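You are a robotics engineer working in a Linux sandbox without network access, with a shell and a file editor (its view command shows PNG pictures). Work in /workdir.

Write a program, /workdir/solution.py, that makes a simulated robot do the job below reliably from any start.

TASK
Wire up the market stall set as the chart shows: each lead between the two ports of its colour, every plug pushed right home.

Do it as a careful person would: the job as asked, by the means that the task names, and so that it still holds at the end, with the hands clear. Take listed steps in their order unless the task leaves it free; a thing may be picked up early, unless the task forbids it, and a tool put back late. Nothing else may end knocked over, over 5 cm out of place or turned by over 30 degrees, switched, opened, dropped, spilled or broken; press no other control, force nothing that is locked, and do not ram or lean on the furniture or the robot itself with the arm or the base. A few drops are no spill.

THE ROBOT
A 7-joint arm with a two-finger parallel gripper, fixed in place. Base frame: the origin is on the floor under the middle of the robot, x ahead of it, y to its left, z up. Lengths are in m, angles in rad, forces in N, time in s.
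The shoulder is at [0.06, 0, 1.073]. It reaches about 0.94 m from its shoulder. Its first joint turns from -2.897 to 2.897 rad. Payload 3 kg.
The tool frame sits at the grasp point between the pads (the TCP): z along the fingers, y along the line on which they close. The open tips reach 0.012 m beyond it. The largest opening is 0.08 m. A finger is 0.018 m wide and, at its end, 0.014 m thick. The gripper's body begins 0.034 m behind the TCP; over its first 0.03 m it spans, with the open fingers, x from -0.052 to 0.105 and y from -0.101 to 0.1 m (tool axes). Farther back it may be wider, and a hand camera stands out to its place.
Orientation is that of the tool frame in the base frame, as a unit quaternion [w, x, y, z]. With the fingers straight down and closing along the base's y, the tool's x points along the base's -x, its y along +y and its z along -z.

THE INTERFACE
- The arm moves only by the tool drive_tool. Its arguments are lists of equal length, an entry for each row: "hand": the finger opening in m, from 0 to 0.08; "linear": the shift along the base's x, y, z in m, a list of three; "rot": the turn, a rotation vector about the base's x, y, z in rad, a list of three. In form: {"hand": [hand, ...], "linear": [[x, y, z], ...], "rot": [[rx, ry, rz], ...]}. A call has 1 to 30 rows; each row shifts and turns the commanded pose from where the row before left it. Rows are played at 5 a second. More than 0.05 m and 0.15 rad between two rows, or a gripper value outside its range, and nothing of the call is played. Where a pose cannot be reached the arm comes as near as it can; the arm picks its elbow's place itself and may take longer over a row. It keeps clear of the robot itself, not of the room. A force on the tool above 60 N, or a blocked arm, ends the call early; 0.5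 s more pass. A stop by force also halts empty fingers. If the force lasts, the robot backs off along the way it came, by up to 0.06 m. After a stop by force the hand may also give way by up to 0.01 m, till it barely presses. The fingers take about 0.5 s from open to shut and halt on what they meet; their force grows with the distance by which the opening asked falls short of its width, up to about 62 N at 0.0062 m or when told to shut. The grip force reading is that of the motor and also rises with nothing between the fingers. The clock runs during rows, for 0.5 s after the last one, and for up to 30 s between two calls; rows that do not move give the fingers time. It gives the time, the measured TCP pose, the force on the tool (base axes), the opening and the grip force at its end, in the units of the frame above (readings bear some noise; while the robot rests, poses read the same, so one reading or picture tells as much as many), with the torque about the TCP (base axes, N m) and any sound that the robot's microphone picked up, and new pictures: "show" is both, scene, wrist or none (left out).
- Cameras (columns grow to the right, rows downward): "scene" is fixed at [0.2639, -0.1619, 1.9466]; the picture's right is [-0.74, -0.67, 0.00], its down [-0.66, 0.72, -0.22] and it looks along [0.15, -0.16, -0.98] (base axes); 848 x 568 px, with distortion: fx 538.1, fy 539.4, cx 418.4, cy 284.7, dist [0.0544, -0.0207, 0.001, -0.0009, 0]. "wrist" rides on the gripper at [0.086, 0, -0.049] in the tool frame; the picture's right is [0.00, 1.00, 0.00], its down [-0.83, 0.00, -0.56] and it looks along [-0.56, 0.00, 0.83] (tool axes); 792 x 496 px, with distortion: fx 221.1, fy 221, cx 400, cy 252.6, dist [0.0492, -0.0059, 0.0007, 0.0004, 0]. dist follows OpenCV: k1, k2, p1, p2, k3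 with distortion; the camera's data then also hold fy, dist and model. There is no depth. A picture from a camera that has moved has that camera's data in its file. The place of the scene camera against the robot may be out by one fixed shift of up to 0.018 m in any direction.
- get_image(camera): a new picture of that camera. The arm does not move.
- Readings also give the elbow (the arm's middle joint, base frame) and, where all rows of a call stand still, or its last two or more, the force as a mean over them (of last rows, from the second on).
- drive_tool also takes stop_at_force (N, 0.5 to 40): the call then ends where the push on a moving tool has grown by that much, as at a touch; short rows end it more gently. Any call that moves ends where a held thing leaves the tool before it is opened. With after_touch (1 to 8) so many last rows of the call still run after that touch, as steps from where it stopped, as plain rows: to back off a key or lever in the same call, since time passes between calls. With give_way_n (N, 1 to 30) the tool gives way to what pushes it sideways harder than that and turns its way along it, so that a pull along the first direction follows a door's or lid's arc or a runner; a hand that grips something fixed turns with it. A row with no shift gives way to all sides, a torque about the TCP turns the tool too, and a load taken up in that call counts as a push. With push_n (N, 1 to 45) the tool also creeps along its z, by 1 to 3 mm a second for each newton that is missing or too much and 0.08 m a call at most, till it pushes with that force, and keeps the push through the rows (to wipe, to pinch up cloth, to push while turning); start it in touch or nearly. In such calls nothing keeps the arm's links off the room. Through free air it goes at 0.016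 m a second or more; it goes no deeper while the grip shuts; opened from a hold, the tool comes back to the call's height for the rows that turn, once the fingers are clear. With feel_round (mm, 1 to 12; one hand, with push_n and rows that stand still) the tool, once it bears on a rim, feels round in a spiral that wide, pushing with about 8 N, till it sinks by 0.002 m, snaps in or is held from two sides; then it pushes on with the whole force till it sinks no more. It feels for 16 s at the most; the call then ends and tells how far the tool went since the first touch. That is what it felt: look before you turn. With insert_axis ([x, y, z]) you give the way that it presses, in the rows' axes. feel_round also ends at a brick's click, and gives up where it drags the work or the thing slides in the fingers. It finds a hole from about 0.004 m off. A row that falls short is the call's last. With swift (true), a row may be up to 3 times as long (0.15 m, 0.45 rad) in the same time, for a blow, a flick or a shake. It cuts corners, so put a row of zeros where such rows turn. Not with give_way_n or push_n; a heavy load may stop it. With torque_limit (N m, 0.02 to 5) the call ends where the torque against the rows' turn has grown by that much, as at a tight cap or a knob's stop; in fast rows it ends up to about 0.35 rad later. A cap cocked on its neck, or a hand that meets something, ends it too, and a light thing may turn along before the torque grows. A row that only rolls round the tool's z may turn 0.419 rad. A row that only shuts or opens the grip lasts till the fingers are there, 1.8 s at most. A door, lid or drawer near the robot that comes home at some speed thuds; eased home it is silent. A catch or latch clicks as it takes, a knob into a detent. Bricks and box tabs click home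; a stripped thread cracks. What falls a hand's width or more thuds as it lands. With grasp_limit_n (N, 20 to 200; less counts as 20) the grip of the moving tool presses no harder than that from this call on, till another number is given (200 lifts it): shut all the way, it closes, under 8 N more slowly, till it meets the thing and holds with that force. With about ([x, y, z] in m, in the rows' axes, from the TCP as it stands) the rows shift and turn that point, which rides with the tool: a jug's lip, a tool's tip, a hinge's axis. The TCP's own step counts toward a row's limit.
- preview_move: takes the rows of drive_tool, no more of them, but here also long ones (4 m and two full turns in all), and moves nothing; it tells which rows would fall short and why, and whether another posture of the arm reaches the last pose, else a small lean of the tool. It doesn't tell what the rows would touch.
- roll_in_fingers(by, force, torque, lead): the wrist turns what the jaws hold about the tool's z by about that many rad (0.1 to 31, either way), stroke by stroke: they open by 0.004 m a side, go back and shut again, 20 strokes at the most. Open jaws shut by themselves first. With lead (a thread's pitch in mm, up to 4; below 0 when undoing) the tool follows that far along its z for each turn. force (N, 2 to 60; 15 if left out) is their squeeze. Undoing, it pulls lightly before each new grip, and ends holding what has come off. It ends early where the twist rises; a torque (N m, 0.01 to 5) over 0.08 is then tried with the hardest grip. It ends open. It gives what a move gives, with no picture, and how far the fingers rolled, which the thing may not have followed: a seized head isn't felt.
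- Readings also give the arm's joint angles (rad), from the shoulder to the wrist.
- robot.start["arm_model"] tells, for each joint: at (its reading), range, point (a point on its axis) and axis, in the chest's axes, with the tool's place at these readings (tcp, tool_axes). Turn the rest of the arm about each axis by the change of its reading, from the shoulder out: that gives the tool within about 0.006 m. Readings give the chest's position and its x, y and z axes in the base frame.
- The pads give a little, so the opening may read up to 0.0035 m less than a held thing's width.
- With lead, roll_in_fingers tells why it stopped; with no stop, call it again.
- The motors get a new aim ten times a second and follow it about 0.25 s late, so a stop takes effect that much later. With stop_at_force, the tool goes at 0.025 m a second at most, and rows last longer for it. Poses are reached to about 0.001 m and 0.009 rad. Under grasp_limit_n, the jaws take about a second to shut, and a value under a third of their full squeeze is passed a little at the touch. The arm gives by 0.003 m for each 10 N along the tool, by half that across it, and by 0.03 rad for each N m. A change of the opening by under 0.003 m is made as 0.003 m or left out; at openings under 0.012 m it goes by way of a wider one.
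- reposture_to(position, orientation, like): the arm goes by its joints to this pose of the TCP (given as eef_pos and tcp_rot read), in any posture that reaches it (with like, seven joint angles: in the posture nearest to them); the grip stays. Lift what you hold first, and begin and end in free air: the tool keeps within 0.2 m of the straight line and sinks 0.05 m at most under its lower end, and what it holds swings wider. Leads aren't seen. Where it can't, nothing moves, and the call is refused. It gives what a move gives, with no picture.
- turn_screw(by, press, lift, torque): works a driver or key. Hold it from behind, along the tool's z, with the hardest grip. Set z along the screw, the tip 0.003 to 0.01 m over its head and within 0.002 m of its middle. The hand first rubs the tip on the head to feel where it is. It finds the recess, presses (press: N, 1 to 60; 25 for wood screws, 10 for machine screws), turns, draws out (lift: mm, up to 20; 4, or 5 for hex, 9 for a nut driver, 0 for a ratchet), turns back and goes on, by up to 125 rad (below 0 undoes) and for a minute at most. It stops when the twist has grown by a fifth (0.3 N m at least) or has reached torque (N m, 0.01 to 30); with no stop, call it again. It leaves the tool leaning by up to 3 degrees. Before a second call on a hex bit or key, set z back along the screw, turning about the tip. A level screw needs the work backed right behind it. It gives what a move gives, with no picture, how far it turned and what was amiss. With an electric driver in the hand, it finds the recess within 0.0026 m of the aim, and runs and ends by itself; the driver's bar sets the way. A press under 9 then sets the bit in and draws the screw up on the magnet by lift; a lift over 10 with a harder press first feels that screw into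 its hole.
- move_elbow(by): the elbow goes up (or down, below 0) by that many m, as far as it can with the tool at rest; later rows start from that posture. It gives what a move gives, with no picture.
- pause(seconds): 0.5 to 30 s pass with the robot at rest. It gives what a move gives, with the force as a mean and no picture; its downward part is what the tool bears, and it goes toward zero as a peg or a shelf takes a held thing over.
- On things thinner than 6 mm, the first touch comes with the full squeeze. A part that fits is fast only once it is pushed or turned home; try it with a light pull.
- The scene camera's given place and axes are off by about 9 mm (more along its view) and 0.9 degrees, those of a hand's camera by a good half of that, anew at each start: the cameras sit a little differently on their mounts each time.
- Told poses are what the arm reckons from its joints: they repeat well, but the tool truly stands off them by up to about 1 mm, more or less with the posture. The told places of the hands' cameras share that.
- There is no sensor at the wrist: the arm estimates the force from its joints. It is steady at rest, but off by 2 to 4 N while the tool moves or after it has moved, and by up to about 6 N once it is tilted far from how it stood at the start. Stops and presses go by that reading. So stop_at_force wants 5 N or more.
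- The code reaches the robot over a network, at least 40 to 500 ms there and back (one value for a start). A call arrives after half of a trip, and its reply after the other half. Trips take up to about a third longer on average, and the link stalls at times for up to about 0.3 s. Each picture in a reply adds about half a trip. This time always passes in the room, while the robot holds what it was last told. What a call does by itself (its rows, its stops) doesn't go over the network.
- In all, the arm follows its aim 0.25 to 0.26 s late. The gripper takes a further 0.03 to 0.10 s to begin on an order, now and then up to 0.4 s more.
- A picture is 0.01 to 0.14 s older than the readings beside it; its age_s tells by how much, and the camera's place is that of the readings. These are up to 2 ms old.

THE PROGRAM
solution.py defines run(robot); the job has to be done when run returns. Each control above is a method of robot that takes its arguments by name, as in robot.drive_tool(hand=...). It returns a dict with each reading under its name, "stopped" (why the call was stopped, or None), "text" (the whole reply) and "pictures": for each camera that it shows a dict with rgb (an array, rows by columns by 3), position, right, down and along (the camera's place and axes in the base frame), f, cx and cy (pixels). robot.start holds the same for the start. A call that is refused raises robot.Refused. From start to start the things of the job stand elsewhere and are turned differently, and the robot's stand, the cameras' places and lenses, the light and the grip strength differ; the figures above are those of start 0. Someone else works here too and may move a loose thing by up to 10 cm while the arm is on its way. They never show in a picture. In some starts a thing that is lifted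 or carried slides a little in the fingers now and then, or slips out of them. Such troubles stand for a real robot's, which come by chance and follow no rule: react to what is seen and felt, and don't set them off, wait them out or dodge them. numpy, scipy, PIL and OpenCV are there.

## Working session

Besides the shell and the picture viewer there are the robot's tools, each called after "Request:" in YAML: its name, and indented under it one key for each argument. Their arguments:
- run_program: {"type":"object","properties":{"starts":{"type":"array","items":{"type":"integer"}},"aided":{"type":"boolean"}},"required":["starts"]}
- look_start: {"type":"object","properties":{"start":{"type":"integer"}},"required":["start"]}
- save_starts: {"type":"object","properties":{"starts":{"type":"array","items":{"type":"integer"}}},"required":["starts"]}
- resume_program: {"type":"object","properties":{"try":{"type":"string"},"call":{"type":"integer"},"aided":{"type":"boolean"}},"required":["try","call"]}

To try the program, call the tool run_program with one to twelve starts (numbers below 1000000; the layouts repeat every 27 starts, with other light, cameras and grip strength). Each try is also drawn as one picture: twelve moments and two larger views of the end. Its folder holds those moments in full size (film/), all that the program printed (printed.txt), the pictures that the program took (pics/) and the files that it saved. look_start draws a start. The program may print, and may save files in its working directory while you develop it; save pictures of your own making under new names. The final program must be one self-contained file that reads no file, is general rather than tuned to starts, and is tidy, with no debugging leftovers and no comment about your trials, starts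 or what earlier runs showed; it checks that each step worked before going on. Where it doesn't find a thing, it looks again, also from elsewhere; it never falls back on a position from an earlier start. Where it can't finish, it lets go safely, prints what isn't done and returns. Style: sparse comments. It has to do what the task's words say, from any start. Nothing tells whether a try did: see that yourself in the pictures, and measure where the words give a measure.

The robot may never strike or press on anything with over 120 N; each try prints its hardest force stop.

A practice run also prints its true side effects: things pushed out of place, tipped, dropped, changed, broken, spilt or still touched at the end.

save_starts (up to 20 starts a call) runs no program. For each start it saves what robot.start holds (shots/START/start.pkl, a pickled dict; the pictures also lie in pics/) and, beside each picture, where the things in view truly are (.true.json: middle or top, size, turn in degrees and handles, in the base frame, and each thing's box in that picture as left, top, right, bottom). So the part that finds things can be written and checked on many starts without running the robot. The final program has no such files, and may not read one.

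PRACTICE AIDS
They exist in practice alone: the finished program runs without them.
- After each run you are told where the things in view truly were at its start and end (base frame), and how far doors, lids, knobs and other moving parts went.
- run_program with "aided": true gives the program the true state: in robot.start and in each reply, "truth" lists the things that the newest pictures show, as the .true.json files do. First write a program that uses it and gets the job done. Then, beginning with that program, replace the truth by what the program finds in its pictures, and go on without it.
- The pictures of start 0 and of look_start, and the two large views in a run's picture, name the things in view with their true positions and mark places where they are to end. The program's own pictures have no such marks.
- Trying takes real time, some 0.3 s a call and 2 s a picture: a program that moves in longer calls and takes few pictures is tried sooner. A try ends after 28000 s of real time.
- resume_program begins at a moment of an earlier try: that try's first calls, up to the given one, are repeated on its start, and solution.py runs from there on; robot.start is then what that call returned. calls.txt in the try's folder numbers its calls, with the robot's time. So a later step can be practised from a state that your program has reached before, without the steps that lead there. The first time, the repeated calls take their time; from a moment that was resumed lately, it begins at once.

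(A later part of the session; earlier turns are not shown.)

```bash
cd /workdir && cat src/75_fitter* src/80_job* src/90_dbg*
```

```text
# ---------------------------------------------------------------- plugging

# direct: the plug can go into its port from this grip
Grip = namedtuple("Grip", "place axes width direct")


def cable_between(left, right):
    """Roughly how a lead lies between its left and its right plug."""
    share = np.linspace(0, 1, 50)[:, None]
    weights = np.hstack([(1 - share) ** 3, 3 * share * (1 - share) ** 2, 3 * share ** 2 * (1 - share), share ** 3])
    for pull in np.arange(0.05, 0.3, 0.01):
        points = weights @ [left.at(0), left.at(-pull) + 0.02 * left.axes[:, 1],
                            right.at(-pull) - 0.02 * right.axes[:, 1], right.at(0)]
        if np.linalg.norm(np.diff(points, axis=0), axis=1).sum() > LEAD_LENGTH:
            break
    return points


class Nook:
    """A lying plug and what is round it, as a steep and a close view show them."""

    def __init__(self, scout, plug, views):
        self.arm, self.stall, self.views = scout.arm, scout.stall, views
        self.others = [other for other in scout.lying if other is not plug]
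        seen = fit_plug(plug, views, LYING)
        dbg("  plug", np.round(self.stall.local(seen.place) * 1e3 - [0, 0, plug.kind.height * 500], 1), np.round(np.degrees(wrap(seen.angles - [self.stall.yaw, 0, 0])), 1), round(seen.match, 2))  #DBG
        # Shade under a plug makes it seem to dip a little.
        pitch = 0.0 if -0.035 < seen.angles[1] < 0.1 else seen.angles[1]
        height = self.stall.level + (plug.kind.height + BODY * abs(pitch)) / 2
        self.plug = Plug(plug.colour, np.r_[seen.place[:2], height], [seen.yaw, pitch, 0])
        self.trace = trace_cable(views[0], self.plug, self.stall.level)
        self.own = [seen.corners(0.0012), seen.tail(0.0025)]
        self.own += [point + CORNERS * [0.008, CABLE + 0.003, CABLE + 0.002] @ frame(yaw).T for point, yaw in self.trace]

    def clutter(self, points):
        return occupied(points, self.views, self.own)

    def grips(self, hold):
        """The grips that can plug it in, then those that can only move it."""
        def grip(point, yaw, tilt, lift, width):
            yaw += np.pi * (abs(wrap(yaw - bearing(point - self.arm.shoulder))) > 1.9)
            return Grip(np.r_[point[:2], self.stall.level + lift + finger_drop(tilt)], tool_axes(yaw, tilt), width, False)

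        plug, width, over_cable = self.plug, self.plug.kind.width, CABLE + 0.001
        if abs(wrap(plug.yaw - self.stall.yaw)) < 1.7:
            yield Grip(*hold_pose(plug, hold._replace(roll=0.0)), width, True)
            if hold.along > 0 and plug.kind.height > 2.5 * CABLE:
                yield Grip(*hold_pose(plug, Hold(hold.tilt, hold.along + 0.001, over_cable)), width, True)
        for tilt in (0.1, 0.5):
            for lift, along in itertools.product((0.002, over_cable), (0.012, 0.022, 0.003)):
                yield grip(plug.at(along), plug.yaw, tilt, lift, width)
            for point, yaw in self.trace[2::3]:
                yield grip(point, yaw, tilt - 0.05, 0.0004, CABLE)

    def room_for(self, place, axes, width):
        hand = np.r_[HAND, finger_points(width + SPARE_OPENING)]
        return min(self.stall.hand_room(place + np.outer([0, 0.02, 0.04], UP), axes, hand), self.arm.reach_left(place, axes))

    def in_jaws(self, place, axes, width):
        """How much of the leads lies under or between the open fingers, or under the hand."""
        half = (width + SPARE_OPENING) / 2 + 0.013
        jaws = place + lattice(np.linspace(-0.009, 0.009, 7), np.arange(-half, half, 0.002),
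                               np.linspace(-0.004, 0.012, 7)) @ axes.T
        clears_cable = jaws[:, 2].min() > self.stall.level + CABLE
        jaws = jaws[jaws[:, 2] > self.stall.level + 0.0015] + clears_cable * CABLE / 2 * UP
        hand = place + np.r_[HAND, finger_points(width + SPARE_OPENING)] @ axes.T
        return self.clutter(jaws).sum() + 100 * sum(other.gap(hand) < 0.002 for other in self.others)

    def choose_grip(self, hold, skip):
        """The first grip with room for the hand and nothing else in the jaws, or the least hampered."""
        rated = [(max(self.in_jaws(*grip[:3]), 4), order, grip) for order, grip in enumerate(self.grips(hold))
                 if self.room_for(*grip[:3]) > 0.003]
        dbg("  grips", *["%s%d" % ("D" if g.direct else "c" if g.width == CABLE else "b", c) for c, _, g in rated[:1 if rated and rated[0][0] == 4 else 16]], "trace", len(self.trace))  #DBG
        return sorted(rated)[skip % len(rated)][2] if rated else None

    def way_out(self, grip):
        """How far to draw the plug back so that nothing lies over it ahead of the fingers."""
        plug = self.plug
        held = (grip.place - plug.place) @ plug.axes[:, 0]
        tip = BODY / 2 + plug.kind.nose
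        above = lattice(np.arange(held, tip + 0.003, 0.002), np.arange(-0.014, 0.015, 0.004), np.arange(0.003, 0.04, 0.002))
        found = above[self.clutter(plug.place + above @ plug.axes.T)]
        return min(tip - np.percentile(found[:, 0], 10) + 0.012, 0.09) if len(found) > 3 else 0.0

    def laid_at(self, grip, spot):
        """The tool's pose with the plug laid down on a spot, turned to face the devices."""
        azimuth = bearing(spot - self.arm.shoulder)
        twist = wrap(bearing(np.cross(grip.axes[:, 1], UP)) - azimuth)
        turned = frame(np.clip(twist + wrap(self.stall.yaw - self.plug.yaw), -1.9, 1.9) - twist)
        return np.r_[(spot + turned @ (grip.place - self.plug.place))[:2], grip.place[2] + 0.0005], turned @ grip.axes

    def free_spot(self, grip, port):
        """A bare place near by and near the port, where the plug can be taken up again."""
        stall, plug = self.stall, self.plug
        drawn = grip.place - self.way_out(grip) * heading(plug.yaw)
        round_it = lattice(np.arange(-0.04, 0.03, 0.003), np.arange(-0.033, 0.034, 0.003), (0.002, 0.008, 0.016, 0.024))
        fingers = lattice(*[np.arange(-0.015, 0.016, 0.003)] * 2, np.arange(-0.006, 0.025, 0.004))
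        sprung = stall.yaw + np.clip(0.7 * wrap(plug.yaw - stall.yaw), -0.9, 0.9)
        spots = []
        for ahead, left in lattice(np.arange(-0.25, -0.06, 0.025), np.arange(-0.1, 0.101, 0.025)):
            spot = stall.at(ahead, stall.local(plug.place)[1] + left, plug.kind.height / 2)
            laid = self.laid_at(grip, spot)
            again = [hold_pose(Plug(plug.colour, spot, [yaw, 0, 0]), TABLE_HOLDS[0]) for yaw in (stall.yaw, sprung)]
            way = np.linalg.norm(spot - plug.place)
            if way < 0.02 or self.room_for(*laid, grip.width) < 0.008:
                continue
            trouble = (sum(self.room_for(*pose, plug.kind.width) < 0.012 for pose in again)
                       + sum(other.gap(again[0][0] + HAND @ again[0][1].T) < 0.004 for other in self.others)
                       + self.clutter(np.r_[spot[:2], stall.level] + round_it @ stall.axes.T).sum() / 50
                       + self.clutter(drawn + 0.025 * heading(bearing(laid[0] - drawn)) + fingers).sum() / 80
                       + 10 * max(0.42 - np.linalg.norm((spot - self.arm.shoulder)[:2]), 0))
            spots.append((trouble + way + 1.5 * np.linalg.norm((spot - port.at(-0.12))[:2]), len(spots), laid))
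        return min(spots)[2] if spots else (drawn + 0.0005 * UP, grip.axes)


class Fitter(Scout):
    def __init__(self, arm, stall):
        super().__init__(arm, stall)
        self.ends, self.misses = {}, 0

    def loose(self, colour):
        return sorted((plug for plug in self.lying if plug.colour == colour), key=lambda p: -self.stall.local(p.place)[1])

    def next_lead(self, colours):
        """The first lead of the order in which the fewest plugs have another lead across them."""
        def harm(ends, plugs):
            if len(ends) < 2:
                return 0.0
            cable = cable_between(*ends)
            gaps = [np.linalg.norm((cable - plug.at(0.005))[:, :2], axis=1).min() for plug in plugs]
            return np.exp(-np.square(gaps) / 0.035 ** 2).sum()

        def seated(colour):
            return [Plug(colour, p.at(-BODY / 2), [p.yaw, 0, 0]) for p in self.stall.ports if p.colour == colour]

        cost = {(a, b): harm(seated(a), self.loose(b)) + 0.8 * harm(self.loose(b), self.loose(a))
                for a, b in itertools.permutations(colours, 2)}
        return min(itertools.permutations(colours), key=lambda order: sum(map(cost.get, itertools.combinations(order, 2))))[0]

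    def find_plugs(self, colour):
        def all_found():
            return len(self.loose(colour)) >= len(self.stall.free(colour))

        self.sweep(lambda: self.loose(colour))
        if known := self.loose(colour):
            self.look_down(np.mean([plug.place for plug in known], 0) - 0.045 * self.stall.axes[:, 1] * (len(known) == 1))
        self.sweep(all_found)
        self.sweep(all_found, (0.45, 0.17, -0.17, -0.42), -0.1)
        return self.loose(colour)

    def moves(self, plugs, ports):
        """Plugs with their ports, left to left. First comes the one that need not cross its mate and has room."""
        def left(thing):
            return self.stall.local(thing.place)[1]

        if len(plugs) < 2:
            return [(plugs[0], min(ports, key=lambda port: abs(left(port) - left(plugs[0]))))]
        inward = [left(plugs[0]) - left(ports[0]), left(ports[1]) - left(plugs[1])]
        cost = [abs(way) + 10 * max(way - 0.02, 0) - 0.3 * has_room(self.arm, port, 0.003) for way, port in zip(inward, ports)]
        return [(plugs[i], ports[i]) for i in np.argsort(cost)]

    def pick(self, grip, onward):
        """Takes hold, provided that the arm can go on from there to the onward pose."""
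        arm = self.arm
        above = (grip.place + 0.02 * UP, grip.axes)
        rest = [grip[:2], (grip.place + 0.05 * UP, grip.axes), onward]
        if not arm.can_follow(self.route(*above) + rest):
            self.unwind(grip.place)
            if not arm.can_follow(self.route(*above) + rest):
                return False
        if arm.follow(self.route(*above), hand=grip.width + SPARE_OPENING + 0.002 * (grip.width == CABLE), step=0.025):
            free = arm.force[2]
            arm.go(grip.place + (arm.aim - arm.place) * [1, 1, 0.5], step=0.005, stop_at_force=12)
            if arm.place[2] - grip.place[2] < 0.004:
                if arm.force[2] - free > 5:
                    arm.go(arm.place + 0.0005 * UP)
                arm.go(hand=0.0, rest=3)
                if max(grip.width - 0.0035, EMPTY) < arm.width < grip.width + 0.005:
                    return True
        self.let_go()
        return False

    def let_go(self):
        arm = self.arm
        across, along = arm.aim_axes.T[1:]
        arm.go(hand=min(max(arm.width, CABLE) + 0.009, 0.08), rest=2)
        arm.carried = arm.carried[:0]
        arm.go(arm.aim + 0.03 * (UP - across * across[2]) - 0.02 * along, step=0.02)

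    def lay_down(self, place, axes):
        if self.arm.width > EMPTY and self.arm.follow(self.route(place + 0.02 * UP, axes), step=0.02):
            self.arm.go(place, step=0.005, stop_at_force=8)
        self.let_go()

    def mouth_of(self, port, patches):
        """The port as one view shows it, which shares the errors of the arm's present posture."""
        shifts, weights = [], []
        mates = self.stall.on(*(SCREWED_DOWN if port.device in SCREWED_DOWN else [port.device]))
        for patch, mate in itertools.product(patches, mates):
            eye, rays = mate.local(patch["view"].place), patch["view"].rays(patch["quad"]) @ mate.axes
            shift = (eye - rays * eye[0] / rays[:, :1]).mean(0)
            most = 0.003 if port.device in SCREWED_DOWN else 0.0015
            if np.linalg.norm(shift) < most and abs(mate.local(patch["pose"][:3])[0]) < 4 * most:
                shifts.append(shift)
                weights.append(1 / (0.04 ** 2 + eye[1] ** 2) ** 2)
        dbg("  sight", [np.round(s[1:] * 1e3, 2).tolist() for s in shifts], [np.round(port.local(p["pose"][:3]) * 1e3, 1).tolist() for p in patches if np.linalg.norm(p["pose"][:3] - port.place) < 0.04])  #DBG
        return port.moved(port.at(*np.average(shifts, 0, weights))) if shifts else None

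    def carry_to(self, port, held, hold):
        """Brings the held plug in sight of its port, with its cable hanging off to one side, and finds the mouth."""
        arm, kind = self.arm, KINDS[port.colour]
        axes = tool_axes(port.yaw, hold.tilt)
        loop = np.mean([p.place for p in self.lying + self.stall.ports if p.colour == port.colour and p is not port], 0)
        patches = []
        for left in np.copysign(1, port.local(loop)[1]) * np.array([0.04, -0.04, 0.085, -0.085]):
            place = port.at(-BODY / 2 - kind.nose - 0.025, left, 0.036) - axes @ held
            while arm.clearance(place, axes) < 0.012 or arm.reach_left(place, axes) < 0.008:
                place = place - 0.01 * port.axes[:, 0]
            if not arm.follow(self.route(place, axes), step=0.02, look=True) or arm.width < kind.width - 0.003:
                return None
            seen = find_patches(arm.view)
            patches += seen
            if mouth := self.mouth_of(port, seen):
                return mouth
            if port.device not in SCREWED_DOWN and self.place_loose(port, patches, 2):
                return port
        return port if port.device in SCREWED_DOWN else None

    def slip_of(self, colour, held, hold):
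        """How far the held plug seems to have slid in the fingers, in tool axes; small amounts are not to be trusted."""
        arm = self.arm
        axes = arm.axes @ tool_axes(0.0, hold.tilt).T
        expected = arm.place + arm.axes @ held
        seen = max((fit_plug(Plug(colour, expected + rise * UP, [bearing(axes[:, 0]), 0, 0]), [arm.picture()], HELD)
                    for rise in (0, 0.004, -0.004)), key=lambda fit: fit.match)
        rise = seen.place[2] - expected[2]
        dbg("  held", np.round((seen.place - expected) @ axes * 1e3, 2), np.round(np.degrees(seen.angles[1:]), 1), round(seen.match, 2))  #DBG
        return rise * UP @ arm.axes * (seen.match > 0.55 and abs(rise) > 0.0016)

    def insert(self, held, port, hold):
        """Carries the held plug to its port and pushes it in; False if it is still in the hand or lost."""
        arm = self.arm
        mouth = self.carry_to(port, held, hold)
        if not mouth:
            return False
        ahead = tool_axes(0.0, hold.tilt)[0]
        tip = held + self.slip_of(port.colour, held, hold) + (BODY / 2 + KINDS[port.colour].nose) * ahead
        socket = Socket(arm, mouth, tip, hold)
        if not socket.enter():
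            return False
        port.home = port.snapped = socket.push_home(FIRM_PUSH)
        if not (port.home or socket.holds()):
            socket.leave()
            return False
        arm.go(arm.place)
        self.let_go()
        port.filled, port.roll = True, hold.roll
        if not port.home:
            self.check(port)
        return True

    def press(self, port, plug, most):
        """Takes a plug that stands out of its port and presses it in."""
        arm = self.arm
        port.filled = False
        hold = best_hold(arm, port, PRESS_HOLDS)[0]
        place, axes = hold_pose(plug, hold)
        above = place + 0.025 * frame(port.yaw, 0, hold.roll)[:, 2] - 0.004 * port.axes[:, 0]
        if min(arm.clearance(place, axes), arm.clearance(above, axes)) > -0.001:
            if self.travel(above, axes, hand=plug.kind.width + 0.01, look=True):
                arm.go(place + (arm.aim - arm.place), axes, step=0.005, stop_at_force=10)
                arm.go(hand=0.0, rest=3)
            if abs(arm.width - plug.kind.width) < 0.003:
                socket = Socket(arm, port, (plug.at(BODY + plug.kind.nose) - arm.place) @ arm.axes, hold)
                socket.advance(most)
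                if socket.snapped or not port.snapped:
                    port.snapped = socket.push_home(most)
                port.pressed, port.roll = socket.peak > 8, hold.roll
                arm.go(arm.place)
            self.let_go()
        port.filled = True

    def check(self, port):
        """Looks closely at a port, and presses home a plug that stands out of it."""
        for most in (FIRM_PUSH, FIRM_PUSH, 1.3 * FIRM_PUSH, None):
            plug, gap = self.seated(port, [self.look_at_seat(port, left) for left in (0.06, -0.06)])
            if plug is None:
                return port.vacate()
            port.filled, port.home = True, gap < port.allowed_gap and (port.snapped or not most)
            if port.home or not most:
                return None
            if not self.make_room(port, 0.0):
                self.press(port, plug, most)

    def make_room(self, port, margin):
        return port.colour in self.ends and not has_room(self.arm, port, margin) and self.ends[port.colour].make_room()

    def look_closely(self, plug, insist):
        stall = self.stall
        if np.linalg.norm(plug.place - self.steep_view.place) > 0.24:
            self.steep_view = self.look_from(plug.place + stall.axes @ [-0.015, -0.045, 0.11], stall.yaw, 0.05)
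        yaw = stall.yaw + np.clip(wrap(plug.yaw - stall.yaw), -1.4, 1.4)
        close_view = self.look_from(plug.at(0) + (CARRY_HEIGHT - 0.005) * UP, yaw, 0.5, hand=0.04)
        if insist or fit_plug(plug, [close_view], LYING).match > 0.25:
            return Nook(self, plug, [self.steep_view, close_view])
        return None

    def fit_one(self, colour, failures):
        """One go at one plug of a lead."""
        plugs = self.find_plugs(colour)
        moves = self.moves(plugs, self.stall.free(colour)) if plugs else []
        for plug, port in moves[::-1 if failures // 3 % 2 else 1]:
            dbg("  port", self.stall.ports.index(port))  #DBG
            if failures < 2 and self.make_room(port, 0.003):
                return
            nook = self.look_closely(plug, insist=failures % 2)
            if nook is None:
                return
            hold = best_hold(self.arm, port, TABLE_HOLDS)[0]
            if grip := nook.choose_grip(hold, self.misses):
                self.handle(plug, port, nook, hold, grip)
                return

    def handle(self, plug, port, nook, hold, grip):
        """Takes a plug into its port, or else to where it can be taken better."""
        arm = self.arm
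        before_port = hold_pose(Plug(port.colour, port.at(-0.035), [port.yaw, 0, 0]), hold)
        onward = before_port if grip.direct else nook.free_spot(grip, port)
        if not self.pick(grip, onward):
            self.misses += 1
            return
        self.misses = 0
        held = (nook.plug.place - arm.place) @ arm.axes * [1, 0, 1]
        arm.carried = (np.r_[nook.plug.corners(), [nook.plug.at(BODY + plug.kind.nose)]] - arm.place) @ arm.axes
        if back := nook.way_out(grip):
            dbg("  DRAW%.0f" % (back * 1e3))  #DBG
            arm.go(arm.aim + 0.002 * UP - back * heading(nook.plug.yaw), step=0.008, stop_at_force=12)
        if grip.direct and abs(arm.width + PAD_GIVE - grip.width) < 0.001:
            if self.insert(held, port, hold):
                self.lying.remove(plug)
                return
            dbg("  FAIL")  #DBG
        place, axes = nook.free_spot(grip, port) if grip.direct else onward
        dbg("  SHIFT" + ("c" if grip.width == CABLE else "b"), np.round(self.stall.local(place)[:2] * 1e3))  #DBG
        self.lay_down(place, axes)
        plug.place = place + axes @ grip.axes.T @ (plug.place - grip.place)
        if grip.direct and port.device not in SCREWED_DOWN:
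            self.look_at_port(port)

    def fit_lead(self, colour):
        failures = self.misses = 0
        while failures < 6 and (free := len(self.stall.free(colour))):
            dbg("==", colour, failures, "t=%.0f" % self.arm.reply["time"])  #DBG
            self.fit_one(colour, failures)
            failures = failures + 1 if len(self.stall.free(colour)) == free else 0

    def inspect(self, ports):
        stall = self.stall
        ports = sorted(ports, key=lambda port: -stall.local(port.place)[1] * stall.local(self.arm.aim)[1])
        views = [self.look_at_seat(port, 0.0) for port in ports[:-1:2] + ports[-1:]]
        for port in ports:
            nearest = sorted(views, key=lambda view: np.linalg.norm(view.place - port.place))[:2]
            if self.seated(port, nearest)[1] > port.allowed_gap or not port.home:
                self.check(port)


# ---------------------------------------------------------------- the job

def find_ends(fitter, patches):
    drawer, printer, *_, modem, battery = fitter.stall.ports
    for port, neighbour in ((drawer, printer), (battery, modem)):
        if not fitter.place_loose(port, patches, 3):
            if not fitter.place_loose(port, patches, 1) and port is battery:
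                fitter.look_at_battery()
            fitter.look_at_port(port)
        if port.place is None:
            raise Stuck(f"the {port.device}'s port was not found")
        fitter.ends[port.colour] = LooseEnd(fitter, port, neighbour)


def wire_up(fitter):
    stall, battery = fitter.stall, fitter.ends["red"]
    for _ in range(3):
        colours = [colour for colour in KINDS if stall.free(colour)]
        if colours:
            fitter.sweep(lambda: False)
        while colours:
            colour = fitter.next_lead(colours)
            colours.remove(colour)
            fitter.fit_lead(colour)
        dbg("== inspect 0")  #DBG
        fitter.inspect(stall.ports)
        if all(port.home for port in stall.ports):
            break
        if len(LOG) > 500: break  #DBG
    if not battery.in_place(battery.port):
        battery.put_back()
        fitter.inspect([battery.neighbour])
    for end in fitter.ends.values():
        if not end.in_place(end.port):
            print(f"Not done: the {end.port.device} is not back in its place.")
    for port in stall.ports:
        if not port.home:
            print(f"Not done: no plug is home in the {port.device}'s {port.colour} port.")


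def run(robot):
    arm = Arm(robot)
    dbg_start(arm)  #DBG
    try:
        stall, patches = survey(arm)
        arm.stall, fitter = stall, Fitter(arm, stall)
        STATE.update(stall=stall, arm=arm)  #DBG
        find_ends(fitter, patches)
        wire_up(fitter)
        fitter.travel(stall.at(-0.2, np.clip(stall.local(arm.aim)[1], -0.25, 0.25), 0.25), tool_axes(stall.yaw, 0.1))
    except (Stuck, robot.Refused) as reason:
        print(f"Not done: the stall is not wired up, as {reason}.")
        arm.go(hand=min(arm.width + 0.01, 0.08), rest=2)
        arm.go(arm.aim + 0.08 * UP - 0.04 * arm.aim_axes[:, 2])
    finally:  #DBG
        dbg_end(arm)  #DBG


LOG = []  #DBG
def dbg(*a):  #DBG
    print(*a, file=open("dbg.txt", "a"))  #DBG
def dbg_move(a, wp, options):  #DBG
    r = a.reply  #DBG
    dbg("   #%d t=%.1f" % (len(LOG) - 1, r["time"]), np.round(a.place, 4), "err", np.round((a.place - wp[-1][0]) * 1e3, 1), "F", a.force, "w", a.width, r["grip_force"], "P" if a.view else "", r["stopped"] or "", {k: v for k, v in r.items() if k not in LOG[0] and k not in ("mean force", "truth") and "joints allow" not in k and "stop" not in k} or "")  #DBG
def dbg_save():  #DBG
    import pickle  #DBG
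    out = []  #DBG
    for r in LOG:  #DBG
        r = dict(r)  #DBG
        r["pictures"] = {c: dict(p, rgb=cv2.imencode(".png", p["rgb"])[1]) for c, p in (r.get("pictures") or {}).items()}  #DBG
        out.append(r)  #DBG
    for i in range(0, len(out), 50):  #DBG
        pickle.dump(out[i:i + 50], open("log%02d.pkl" % (i // 50), "wb"))  #DBG
STATE = {}  #DBG
def dbg_start(arm):  #DBG
    np.set_printoptions(suppress=True, linewidth=200)  #DBG
def dbg_end(arm):  #DBG
    import pickle  #DBG
    if STATE:  #DBG
        st = STATE["stall"]  #DBG
        pickle.dump(dict(error=arm.lens.error, white=arm.lens.white, ports=[(p.colour, p.place, p.yaw) for p in st.ports]), open("survey.pkl", "wb"))  #DBG
        dbg("END", "".join(p.colour[0] if p.home else "?" if p.filled else "-" for p in st.ports), arm.reply["time"], len(LOG))  #DBG
    dbg_save()  #DBG
```

```bash
cd /workdir && cat src/50_survey* src/60_scout*
```

```text
# ---------------------------------------------------------------- stall

# boxes in the frame of a device's first port: ahead, left, up
BODIES = {
    "drawer": [((0.0, -0.07, -0.04), (0.28, 0.15, 0.055))],
    "printer": [((0.0, -0.096, -0.04), (0.18, 0.036, 0.17))],
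    "till": [((0.0, -0.181, -0.04), (0.18, 0.061, 0.22))],
    "reader": [((0.0, -0.046, -0.04), (0.15, 0.046, 0.08))],
    "modem": [((0.0, -0.09, -0.04), (0.05, 0.03, 0.073)), ((0.034, -0.079, 0.07), (0.042, 0.019, 0.126)),
              ((0.01, -0.112, -0.04), (0.04, 0.05, -0.035))],
    "battery": [((0.0, -0.123, -0.04), (0.2, 0.037, 0.09))],
}
SEATED_PLUG = ((-0.045, -0.009, -0.008), (0.0, 0.009, 0.008))
HANDLE = np.array([0.13, -0.043, 0.118])


class Port:
    def __init__(self, colour, device, place=None, yaw=0.0):
        self.colour, self.device, self.place, self.yaw = colour, device, place, yaw
        self.vacate()

    def vacate(self):
        self.filled = self.snapped = self.pressed = self.home = False
        self.roll = 0.0

    @property
    def allowed_gap(self):
        """The more surely a plug was felt to be home, the less weight has a small gap in the pictures."""
        return SEAT_GAP * (3 if self.snapped and self.pressed else 1)

    @property
    def axes(self):
        return frame(self.yaw)

    def at(self, ahead, left=0.0, up=0.0):
        return self.place + self.axes @ [ahead, left, up]

    def local(self, points):
        return (points - self.place) @ self.axes

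    def moved(self, place, yaw=None):
        return Port(self.colour, self.device, place, self.yaw if yaw is None else yaw)


class Stall:
    """The row of devices. Its frame lies on the table, under the faces of those that are screwed down."""

    def __init__(self, inner_places):
        self.ports = [Port(colour, device) for device, colours in CHART.items() for colour in colours]
        for port, place in zip(self.ports[1:], inner_places):
            port.place = place
        middle, self.yaw = row_frame(np.array([port.place for port in self.on(*SCREWED_DOWN)]))
        till_yaw = row_frame(np.array([port.place for port in self.on("till")]))[1]
        for port in self.ports:
            port.yaw = till_yaw if port.device == "till" else self.yaw
        self.origin, self.axes = middle - PORT_HEIGHT * UP, frame(self.yaw)
        self.level = self.origin[2]

    def on(self, *devices):
        return [port for port in self.ports if port.device in devices]

    def free(self, colour):
        return [port for port in self.ports if port.colour == colour and not port.filled]

    def at(self, ahead, left, up):
        return self.origin + self.axes @ [ahead, left, up]

    def local(self, points):
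        return (points - self.origin) @ self.axes

    def is_plausible(self):
        steps = [np.linalg.norm(a.place - b.place) for a, b in zip(self.ports, self.ports[1:]) if a.device == b.device]
        return (np.allclose(steps, PORT_PITCH, atol=0.005)
                and all(abs(self.local(port.place)[0]) < 0.004 for port in self.on(*SCREWED_DOWN)))

    def put(self, port, place, yaw):
        """Notes a port's new pose; the other ports of its device go along."""
        before, after = port.moved(port.place), port.moved(place, yaw)
        for mate in self.on(port.device):
            mate.place, mate.yaw = place if mate is port else after.at(*before.local(mate.place)), yaw

    def boxes(self, supposed=None):
        """What stands in the hand's way, each with the port that fixes it. One device may be supposed elsewhere."""
        yield from ((port, SEATED_PLUG) for port in self.ports if port.filled)
        for device, boxes in BODIES.items():
            port = supposed if supposed and supposed.device == device else self.on(device)[0]
            if port.place is not None:
                yield from ((port, box) for box in boxes)

    def clearance(self, points, supposed=None):
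        return min(box_gap(port.local(points), box) for port, box in self.boxes(supposed))

    def hand_room(self, places, axes, points=HAND, supposed=None):
        """Least distance to the devices with the TCP at each of the places."""
        places, gaps = np.array(places)[:, None], [0.05]
        for port, box in self.boxes(supposed):
            if box_gap(port.local(places - 0.08 * axes[:, 2]), box) < 0.18:
                corners = port.place + lattice(*zip(*box)) @ port.axes.T
                gaps += [box_gap(port.local(places + points @ axes.T), box), box_gap((corners - places) @ axes, HAND_BODY)]
        return min(gaps)


def find_row(arm):
    """The table's rough level, and the middle and heading of the row of leads."""
    first = arm.picture()
    height = arm.place[2]
    out = bearing(arm.place - arm.shoulder)
    for azimuth in (None, 0.0, 0.7, -0.7):
        if azimuth is not None:
            out = azimuth
            first = arm.look(np.r_[(arm.shoulder + 0.38 * heading(out))[:2], height], tool_axes(out, 0.0))
        aside = heading(out - np.copysign(np.pi / 2, out))
        second = arm.look(arm.aim + 0.12 * aside, tool_axes(0.5 * out, -0.1), hand=0.08)
        level, points = locate_leads(first, second)
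        if len(points) >= 80:
            return (level, *row_frame(points))
    raise Stuck("the leads were not found")


def match_chart(groups, poses, yaw):
    """The stall, if the sightings hold the ports between the drawer and the battery in the chart's order."""
    local = poses[:, :3] @ frame(yaw)
    order = [i for i in np.argsort(-local[:, 1]) if abs(local[i, 2] - np.median(local[:, 2])) < 0.005]
    best, least = None, 60
    for chosen in map(list, itertools.combinations(order, 2 * len(KINDS) - 2)):
        stall = Stall(poses[chosen, :3])
        cost = sum(unlikeness(groups[i], port.colour) for i, port in zip(chosen, stall.ports[1:]))
        if cost < least and stall.is_plausible():
            best, least = stall, cost
    dbg("chart", least, len(order), len(groups))  #DBG
    return best


def survey(arm):
    """The stall with its fixed ports, and all the sightings of ports."""
    level, middle, yaw = find_row(arm)
    middle[2] = level
    arm.lens.white = grey_of(arm.look(middle + frame(yaw) @ [0.08, 0, 0.22], tool_axes(yaw, 0.15)).rgb)
    patches, views = find_patches(arm.view), []

    def look(place, towards, tilt):
        axes = tool_axes(towards, arm.easy_tilt(place, tilt))
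        place = arm.within_reach(place, axes)
        if not arm.go(place, axes, look=True):
            arm.go(np.r_[arm.aim[:2], level + SAFE_HEIGHT] - 0.05 * heading(yaw))
            arm.unwind(np.r_[place[:2], level + SAFE_HEIGHT] - 0.05 * heading(yaw))
            arm.go(place, axes, look=True)
        views.append(arm.picture())
        patches.extend(find_patches(views[-1]))

    def sighted():
        return np.array([group[0]["pose"] for group in group_patches(patches, level)]).reshape(-1, 4)

    for sides, height in (((0.27, -0.25), 0.17), ((0.4, 0.13, -0.13, -0.36), 0.2)):
        for side in sides:
            poses = sighted()
            if len(poses) >= 3:
                yaw += np.median(wrap(poses[:, 3] - yaw))
                middle += heading(yaw) * (np.median((poses[:, :3] - middle) @ heading(yaw)) - 0.25)
            look(middle + frame(yaw) @ [0.08, side, height], yaw, 0.4)
        poses = sighted()
        if len(poses) < 4:
            continue
        # Close views with the hand turned various ways tell the camera's error from the ports' places.
        yaw += np.median(wrap(poses[:, 3] - yaw))
        local = poses[:, :3] @ frame(yaw)
        local = local[np.abs(local[:, 0] - np.median(local[:, 0])) < 0.12]
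        stations = np.linspace(local[:, 1].min() + 0.02, local[:, 1].max() - 0.02, 10)
        swings = [(0.45, 0.25, 0.09), (-0.45, 0.65, 0.055), (0.45, 0.65, 0.055), (-0.45, 0.25, 0.09)]
        for i, side in enumerate(stations):
            swing, tilt, rise = (0.0, 0.5, 0.05) if i in (0, len(stations) - 1) else swings[i % 4]
            front = local[np.abs(local[:, 1] - side) < 0.2, 0].min(initial=np.median(local[:, 0]))
            target = frame(yaw) @ [front, side, np.median(local[:, 2]) + rise]
            look(target - (0.1 if swing else 0.08) * heading(yaw + swing), yaw + swing, tilt)
        arm.lens.white = np.median([grey_of(view.rgb[:len(view.rgb) // 2]) for view in views], 0)
        groups = [group for group in group_patches(patches, level) if len(group) > 1]
        stall = match_chart(groups, adjust(groups, arm.lens), yaw) if calibrate(arm, views, groups) else None
        dbg("cal", arm.lens.error, [len(g) for g in groups], [(round(float(g[0]["hue"])), round(float(g[0]["hole"]))) for g in groups])  #DBG
        if stall:
            return stall, patches
    raise Stuck("the ports were not found")


def find_handle(view, stall, near):
    """The battery's port as told by the orange bar of its handle, or None."""
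    ahead, left = np.mgrid[-0.16:0.16:0.001, -0.16:0.16:0.001]
    points = np.r_[near[:2], stall.level + PORT_HEIGHT + HANDLE[2]] + np.stack([ahead, left, 0 * left], -1) @ stall.axes.T
    mask = sample(view.leads["orange"] + view.leads["red"], view.project(points))
    guesses = []
    for yaw in np.radians(np.arange(-60, 61, 2)):
        bar = np.zeros((131, 131), np.float32)
        fill_hull(bar, (CORNERS * [20, 112, 0] @ frame(yaw).T)[:, 1::-1] + 65, 1)
        _, score, _, cell = cv2.minMaxLoc(cv2.filter2D(mask, -1, (2 * bar - cv2.dilate(bar, disc(7))) / bar.sum()))
        guesses.append((score, stall.yaw + yaw, cell))
    score, yaw, cell = max(guesses)
    dbg("handle", score, np.degrees(yaw - stall.yaw), stall.local(points[cell[::-1]]))  #DBG
    return stall.ports[-1].moved(points[cell[::-1]] - frame(yaw) @ HANDLE, yaw) if score > 0.45 else None


# ---------------------------------------------------------------- moving and looking

class Scout:
    """Moves the hand about the stall and keeps track of what is loose there."""

    def __init__(self, arm, stall):
        self.arm, self.stall = arm, stall
        self.lying, self.steep_view = [], None

    def route(self, place, axes):
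        """Waypoints to a pose that keep above the leads and off the devices."""
        arm, stall = self.arm, self.stall
        ends = [(arm.aim, arm.aim_axes), (place, axes)]
        needed = min(0.012, *(arm.clearance(*end) - 0.002 for end in ends))
        for front in (1.0, -0.06, -0.1, -0.15, -0.22):
            route = []
            for end, end_axes in ends:
                ahead, left, up = stall.local(end)
                route.append((stall.at(min(ahead, front), left, max(up, CARRY_HEIGHT)), end_axes))
            route.append(ends[1])
            if arm.is_clear(route, needed):
                break
        return route

    def unwind(self, towards):
        """Rises, with whatever lean the wrist allows, and takes up an easy posture again."""
        arm, stall = self.arm, self.stall
        start, end = (stall.at(min(p[0], -0.17), p[1], SAFE_HEIGHT) for p in map(stall.local, (arm.aim, towards)))
        for tilt in (0.75, 0.2, 1.1):
            axes = tool_axes(bearing(start - arm.shoulder), tilt)
            arm.follow(self.route(arm.within_reach(start, axes), axes))
            if stall.local(arm.place)[2] > 0.22:
                return arm.unwind(arm.within_reach(end, tool_axes(0.0, 0.0)))

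    def travel(self, place, axes, **options):
        if self.arm.follow(self.route(place, axes), **options):
            return True
        self.unwind(place)
        return self.arm.follow(self.route(place, axes), **options)

    def look_from(self, place, yaw, tilt, hand=0.03):
        axes = tool_axes(yaw, self.arm.easy_tilt(place, tilt))
        place = self.arm.within_reach(place, axes)
        while self.arm.clearance(place, axes) < 0.02:
            place = place - 0.01 * self.stall.axes[:, 0]
        self.travel(place, axes, hand=hand, look=True)
        return self.arm.picture()

    def note_plugs(self, view, left):
        stall = self.stall
        ahead, side = np.mgrid[-0.34:0.02:0.001, left - 0.22:left + 0.22:0.001]
        plugs = spot_plugs(view, stall.origin + np.stack([ahead, side, 0 * side], -1) @ stall.axes.T)

        def in_view(plug):
            sight = plug.place + np.outer(np.linspace(0, 0.5, 30), view.place - plug.place)
            return (abs(stall.local(plug.place)[1] - left) < 0.19 and view.shows(view.project(plug.corners())).all()
                    and stall.clearance(sight) > 0.002)

        plugs = list(filter(in_view, plugs))
        kept = [p for p in self.lying if not in_view(p) and not any(q.is_at(p) for q in plugs)]
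        self.lying = []
        for colour in KINDS:
            known = [plug for plug in plugs + kept if plug.colour == colour]
            self.lying += sorted(known, key=lambda plug: plug.match < 0.7)[:len(stall.free(colour))]
        dbg("  plugs", *["%s%s %.0f m%.2f" % (p.colour[0], np.round(stall.local(p.place)[:2] * 1e3), np.degrees(wrap(p.yaw - stall.yaw)), p.match) for p in plugs])  #DBG

    def look_down(self, point, height=0.115):
        """Takes a steep view of a point on the table and notes the plugs that it shows."""
        stall = self.stall
        place = np.r_[point[:2], stall.level + height] - 0.015 * stall.axes[:, 0]
        self.steep_view = self.look_from(place, stall.yaw, 0.05)
        self.note_plugs(self.steep_view, stall.local(point)[1])

    def sweep(self, enough, sides=(0.33, 0.0, -0.33), ahead=-0.17):
        if self.stall.local(self.arm.aim)[1] < 0:
            sides = sides[::-1]
        for side in sides:
            if not enough():
                self.look_down(self.stall.at(ahead, side, 0), height=0.16)

    def likely_place(self, port):
        """Where a loose port was last seen, or else a place past its end of the row."""
        if port.place is not None:
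            return port.place
        return self.stall.ports[1].at(0, 0.13) if port.device == "drawer" else self.stall.ports[-2].at(0, -0.11)

    def place_loose(self, port, patches, sightings):
        """Takes the pose of a loose device from its port's patches, if there are enough of them."""
        stall = self.stall
        others = [other.place for other in stall.ports if other.device != port.device and other.place is not None]
        for group in group_patches(patches, stall.level):
            place = group[0]["pose"][:3]
            if (len(group) >= sightings and np.linalg.norm(place - self.likely_place(port)) < 0.18
                    and np.linalg.norm(others - place, axis=1).min() > 0.04 and unlikeness(group, port.colour) < 20):
                pose = adjust([group], self.arm.lens)[0]
                if abs(pose[2] - stall.level - PORT_HEIGHT) < 0.004:
                    stall.put(port, pose[:3], pose[3])
                    dbg("loose", port.colour, len(group), np.round(stall.local(port.place) * 1e3, 1), np.degrees(port.yaw - stall.yaw))  #DBG
                    return True
        return False

    def look_at_port(self, port):
        patches = []
        for swing, back in ((0.4, 0.07), (-0.3, 0.07), (0.0, 0.16), (0.5, 0.12), (-0.5, 0.12), (0.15, 0.08)):
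            yaw = port.yaw + swing
            place = self.likely_place(port) + 0.06 * UP - (back + 0.08 * (port.place is None)) * heading(yaw)
            patches += find_patches(self.look_from(place, yaw, 0.45, hand=0.08))
            if self.place_loose(port, patches, 2):
                return True
            self.place_loose(port, patches, 1)
        return False

    def look_at_battery(self):
        """Finds the battery by its handle, which shows even when the modem hides its port."""
        modem, port = self.stall.ports[-2:]
        for side, back in ((-0.14, 0.05), (-0.2, 0.1), (-0.07, 0.1)):
            view = self.look_from(modem.at(-back, side, 0.3), self.stall.yaw, 0.1, hand=0.08)
            found = find_handle(view, self.stall, modem.at(0.12, -0.14))
            if found:
                self.stall.put(port, found.place, found.yaw)
                return True
        return False

    def look_at_seat(self, port, left):
        return self.look_from(port.at(-0.04, left, 0.1), self.stall.yaw, 0.2, hand=0.06)

    def seated(self, port, views):
        """The plug that the views show in a port, and how far it stands out."""
        patch, plug = fit_seated(port, views)
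        face = patch.place if patch.match > 0.6 else port.place
        if port.device not in SCREWED_DOWN and np.linalg.norm(face - port.place) > 0.0015:
            lone = len(self.stall.on(port.device)) == 1
            self.stall.put(port, np.r_[face[:2], port.place[2]], patch.yaw if lone else port.yaw)
        gap = (face - plug.at(BODY)) @ port.axes[:, 0]
        dbg("  seat", port.colour, "%.1f m%.2f %.2f" % (gap * 1e3, plug.match, patch.match), np.round(port.local(plug.at(BODY)) * 1e3, 1))  #DBG
        return (plug, gap) if plug.match > 0.55 else (None, np.inf)
```

```bash
cd /workdir && cat src/65_room* src/70_socket*
```

```text
# ---------------------------------------------------------------- making room

PUSH_OPENING = 0.03
FINGERTIP = np.array([-0.009, -PUSH_OPENING / 2 - 0.012, 0.012])


def hold_pose(plug, hold):
    """The tool's pose when it holds a plug in this way."""
    axes = frame(*plug.angles[:2], hold.roll)
    above = hold.lift + finger_drop(hold.tilt) - plug.kind.height / 2
    return plug.at(hold.along) + above * axes[:, 2], axes @ tool_axes(0.0, hold.tilt)


def best_hold(arm, port, holds, out=0.0, supposed=None, enough=0.005):
    """The first hold that leaves the hand enough room with the plug so far out, or the best; and that room."""
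    def room(hold):
        place, axes = hold_pose(Plug(port.colour, port.at(-BODY / 2 - out), [port.yaw, 0, 0]), hold)
        way_in = place - np.outer([0, 0.02, 0.05], port.axes[:, 0])
        return min(arm.stall.hand_room(way_in, axes, supposed=supposed), arm.reach_left(place, axes) - 0.004,
                   place[2] + (HAND @ axes[2]).min() - arm.stall.level - CABLE, enough)

    best = (-np.inf, None)
    for hold, roll in itertools.product(holds, sorted(KINDS[port.colour].rolls, key=lambda roll: abs(roll - port.roll))):
        if best[0] < enough:
            hold = hold._replace(roll=roll)
            best = max(best, (room(hold), hold))
    return best[::-1]


def has_room(arm, port, margin, supposed=None):
    """Whether a plug can be set into the port and then pressed home."""
    return all(best_hold(arm, port, holds, out, supposed, margin)[1] >= margin
               for holds, out in ((TABLE_HOLDS, KINDS[port.colour].nose - 0.007), (PRESS_HOLDS, 0.0)))


def middle_of(device):
    return np.mean(BODIES[device][0], 0) * [1, 1, 0]


def shifted(port, shift, swing):
    """A lone port after its device has been shifted, and turned about its middle."""
    middle = middle_of(port.device)
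    return port.moved(port.at(*middle) + shift - frame(port.yaw + swing) @ middle, port.yaw + swing)


class LooseEnd:
    """The drawer or the battery, which may stand so that the hand cannot get at its port or its neighbour's."""

    def __init__(self, scout, port, neighbour):
        self.scout, self.arm, self.stall = scout, scout.arm, scout.stall
        self.port, self.neighbour, self.first = port, neighbour, port.moved(port.place)
        self.middle = middle_of(port.device)

    def offset(self, pose):
        return pose.at(*self.middle) - self.first.at(*self.middle), wrap(pose.yaw - self.first.yaw)

    def in_place(self, pose, share=1.0):
        shift, swing = self.offset(pose)
        return np.linalg.norm(shift) < share * MOST_SHIFT and abs(swing) < share * MOST_SWING

    def outline(self, pose):
        low, high = BODIES[pose.device][0]
        ticks = [np.linspace(low[i], high[i], 15) for i in (0, 1)]
        return pose.place + lattice(*ticks, [0.002 - PORT_HEIGHT]) @ pose.axes.T

    def gap_to_others(self, points):
        return self.stall.clearance(points, self.port.moved(None))

    def would_do(self, pose, margin):
        needed = [pose] * (not self.port.home) + [self.neighbour] * (not self.neighbour.home)
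        return all(has_room(self.arm, port, margin, pose) for port in needed)

    def plan_push(self):
        """The least push on its face, with one fingertip, that makes room: the hand's way and the port's new pose."""
        port, others = self.port, self.port.moved(None)
        low, high = BODIES[port.device][0]
        places = np.linspace(low[1] + 0.02, high[1] - 0.02, 5)
        for way, slant, left in lattice(np.arange(0.006, 0.04, 0.004), (0, -0.45, 0.45), places):
            # A box on its four corners slides along the push and turns with its moment.
            shift, contact = way * heading(slant), np.array([0, left, 0.025])
            swing = np.cross(contact - self.middle, shift)[2] / np.sum((low - self.middle)[:2] ** 2)
            pose = shifted(port, port.axes @ shift, swing)
            if not self.in_place(pose, 0.9) or self.gap_to_others(self.outline(pose)) < 0.003:
                continue
            path = []
            for at, ahead in ((port, -0.02), (port, 0.003), (pose, 0.004), (pose, -0.015)):
                axes = tool_axes(at.yaw + 0.15, 0.75)
                path.append((at.at(*contact + [ahead, 0, 0]) - axes @ FINGERTIP, axes))
            if (all(self.stall.hand_room([place], axes, supposed=others) > 0.005 and self.arm.reach_left(place, axes) > 0.01
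                    for place, axes in path) and self.would_do(pose, 0.007)):
                dbg("push", port.device, way, slant, left, np.degrees(swing))  #DBG
                return path, pose
        return None

    def push(self, path, pose):
        arm, port = self.arm, self.port
        if not self.scout.travel(*path[0], hand=PUSH_OPENING):
            return
        if arm.follow(path[1:], step=0.005, stop_at_force=40):
            self.stall.put(port, pose.place, pose.yaw)
        else:
            arm.go(arm.aim - 0.03 * port.axes[:, 0], step=0.01)
        if port.filled:
            self.scout.seated(port, [self.scout.look_at_seat(port, left) for left in (0.03, -0.07)])
        else:
            self.scout.look_at_port(port)

    def plan_slide(self):
        """The least move of the battery by its handle, sideways first, that makes room."""
        axes = self.stall.axes
        moves = lattice(np.arange(-8, 8) * 0.01, np.arange(-9, 1) * 0.01, np.arange(-4, 11) * 0.07)
        effort = np.column_stack([np.hypot(moves[:, 0], moves[:, 1]) / MOST_SHIFT, np.abs(moves[:, 2]) / MOST_SWING])
        for ahead, left, swing in moves[np.argsort(np.linalg.norm(effort, 3, axis=1))]:
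            pose = shifted(self.port, axes @ [ahead, left, 0], swing)
            outline = self.outline(pose)
            behind, beside, _ = np.abs(self.neighbour.local(outline)).max(0)
            astray = (shifted(pose, axes @ [error, 0.008, 0], 0) for error in (0.008, -0.008))
            if (behind < 0.29 and beside < 0.34 and self.gap_to_others(outline) > 0.01
                    and all(self.would_do(other, 0.005) for other in astray)):
                dbg("slide", ahead, left, np.degrees(swing))  #DBG
                return [shifted(self.port, axes @ [0, left, 0], swing), pose]
        return None

    def slide(self, poses):
        """Slides the battery by its handle through the given poses of its port."""
        arm, port = self.arm, self.port

        def at_handle(pose, rise=0.0):
            return pose.at(*HANDLE) + rise * UP, tool_axes(pose.yaw, 0.42) @ turn([0, 0, -np.pi / 2])

        def above(place, axes):
            return [(place - 0.06 * axes[:, 2], axes), (place + 0.13 * UP - 0.1 * self.stall.axes[:, 0], axes)]

        place, axes = at_handle(port)
        way_in = above(place, axes)[::-1]
        if not arm.can_follow(way_in + [at_handle(pose) for pose in [port] + poses]):
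            self.scout.unwind(place)
        if arm.follow(way_in, hand=0.045) and arm.go(place, step=0.01, stop_at_force=10):
            arm.go(hand=0.0, rest=3)
            if 0.01 < arm.width < 0.022:
                # Bearing part of its weight keeps it from tipping.
                arm.follow([at_handle(pose, 0.006) for pose in [port] + poses], step=0.004, swing=0.035, rest=2)
                yaw = bearing(np.cross(UP, arm.axes[:, 0]))
                self.stall.put(port, np.r_[(arm.place - frame(yaw) @ HANDLE)[:2], port.place[2]], yaw)
                arm.go(np.r_[arm.place[:2], place[2]], arm.axes, step=0.002)
            arm.go(hand=0.045, rest=2)
        arm.follow(above(arm.aim, arm.aim_axes) + [(self.neighbour.at(-0.1, -0.14, 0.24), tool_axes(port.yaw, 0.1))])

    def make_room(self):
        """Moves it as little as it takes; False if it was left as it stood."""
        for tries in range(3):
            if self.would_do(self.port, 0.003):
                return tries > 0
            if plan := self.plan_push():
                self.push(*plan)
            elif self.port.device == "battery" and self.scout.look_at_battery():
                if poses := self.plan_slide():
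                    self.slide(poses)
                self.scout.look_at_port(self.port)
            else:
                return tries > 0
        return True

    def put_back(self):
        """Brings the battery back near its first pose, if it had to go far."""
        for _ in range(3):
            if self.in_place(self.port) or not self.scout.look_at_battery():
                return
            shift, swing = self.offset(self.port)
            shift *= min(1, 0.7 * MOST_SHIFT / max(np.linalg.norm(shift), 1e-6))
            self.slide([shifted(self.first, shift, np.clip(swing, -0.75 * MOST_SWING, 0.75 * MOST_SWING))])
            self.scout.look_at_battery()


# ---------------------------------------------------------------- pushing in

class Socket:
    """Works a held plug into a port. Depths are those of the plug's tip behind the port's face."""

    def __init__(self, arm, mouth, held_tip, hold):
        self.arm, self.mouth, self.held_tip, self.hold = arm, mouth, held_tip, hold
        self.nose, self.width = KINDS[mouth.colour].nose, arm.width
        self.trim, self.rest_force = np.zeros(3), np.clip(arm.force, -3, 3)
        self.depth, self.peak = self.tip[0], 0.0
        arm.sounds.clear()
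        self.deepest = 0.003
        for depth in np.arange(0.003, self.nose + 0.015, 0.0005):
            place, axes = self.pose(min(depth, self.nose))
            if arm.stall.hand_room([place], axes) < 0.0005 or arm.reach_left(*self.pose(depth)) < 0.0005:
                break
            self.deepest = depth

    def pose(self, depth, yaw=0.0, pitch=0.0):
        axes = tool_axes(self.mouth.yaw + yaw, self.hold.tilt - pitch, self.hold.roll)
        return self.mouth.at(*(self.trim + [depth, 0, 0])) - axes @ self.held_tip, axes

    @property
    def tip(self):
        return self.mouth.local(self.arm.place + self.arm.axes @ self.held_tip)

    @property
    def load(self):
        """The hand's force on the port: inward, left and up."""
        return (self.rest_force - self.arm.force) @ self.mouth.axes

    @property
    def snapped(self):
        return self.arm.heard("snap")

    def move(self, depth, yaw=0.0, pitch=0.0, step=0.003):
        self.depth = min(depth, self.deepest)
        done = self.arm.go(*self.pose(self.depth, yaw, pitch), step=step, swing=0.025)
        self.peak = max(self.peak, self.load[0] * (self.tip[0] > 0.002))
        dbg("      d=%.1f" % (depth * 1e3), np.round(self.tip * 1e3, 1), *np.round(self.load, 1), self.arm.reply.get("heard") or "")  #DBG
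        return done and abs(self.arm.width - self.width) < 0.0015

    def give_way(self):
        self.trim[1:] -= 0.00012 * (self.load[1:] - np.clip(self.load[1:], -3, 3))

    def line_up(self):
        for depth in np.arange(-0.016, -0.14, -0.015):
            way = [self.pose(depth), self.pose(-0.016), self.pose(-0.008)]
            if self.arm.is_clear(way, 0.001):
                return self.arm.follow(way, step=0.01, swing=0.1)
        return False

    def advance(self, most):
        """Pushes on in small steps, up to the next snap; the farther in the tip is, the harder it may push."""
        snapped = self.snapped
        while self.snapped == snapped and self.depth < self.deepest and self.tip[0] < self.nose + 0.003:
            spare = np.clip(8 + 5000 * self.tip[0], 8, most) - self.load[0]
            inside = self.tip[0] > 0.003
            if inside:
                self.give_way()
            if spare < 0 or not self.move(max(self.depth, 0) + (np.clip(0.0003 * spare, 0.001, 0.0026) if inside else 0.0017)):
                break

    def enter(self):
        """Eases the tip past the rim and on; where it meets the rim, it tries a little to each side."""
        if not self.line_up():
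            return False
        self.trim += 0.8 * np.clip([-0.008, 0, 0] - self.tip, -0.002, 0.002)
        for left, up in 0.002 * np.array([(0, 0), (0, 1), (0, -1), (1, 0), (-1, 0)]):
            centred = self.trim.copy()
            self.trim += [0, left, up]
            if not self.move(-0.003):
                break
            self.trim += 0.7 * np.clip([-0.003, left, up] - self.tip, -0.001, 0.001)
            self.rest_force = np.clip(self.arm.force, -6, 6)
            self.advance(FIRM_PUSH)
            if self.snapped or self.tip[0] > 0.003:
                return True
            self.move(-0.005)
            self.trim = centred
        self.leave()
        return False

    def leave(self):
        self.move(-0.025, step=0.005)

    def push_home(self, most):
        """Pushes till the plug snaps in, rocking it a little if it binds, and then on to its stop."""
        for yaw, pitch in ((0, -0.07), (0, 0.045), (0.035, 0), (-0.035, 0), (0, 0)):
            if self.snapped or self.load[0] < 8:
                break
            self.give_way()
            further = 0.0002 * np.clip(most - self.load[0], 0, 10) * (self.tip[0] < self.nose + 0.005)
            self.move(self.depth + further, yaw, pitch)
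        if self.snapped:
            self.advance(min(self.peak + 10, 1.3 * FIRM_PUSH))
        return self.snapped

    def holds(self):
        """Whether the socket keeps the plug from following the hand to either side."""
        depth, places = self.tip[0] - 0.001, []
        for side in (0.0015, -0.003, 0.0015):
            self.trim[1] += side
            self.move(depth)
            places.append(self.tip[1])
        return places[0] - places[1] < 0.0018
```

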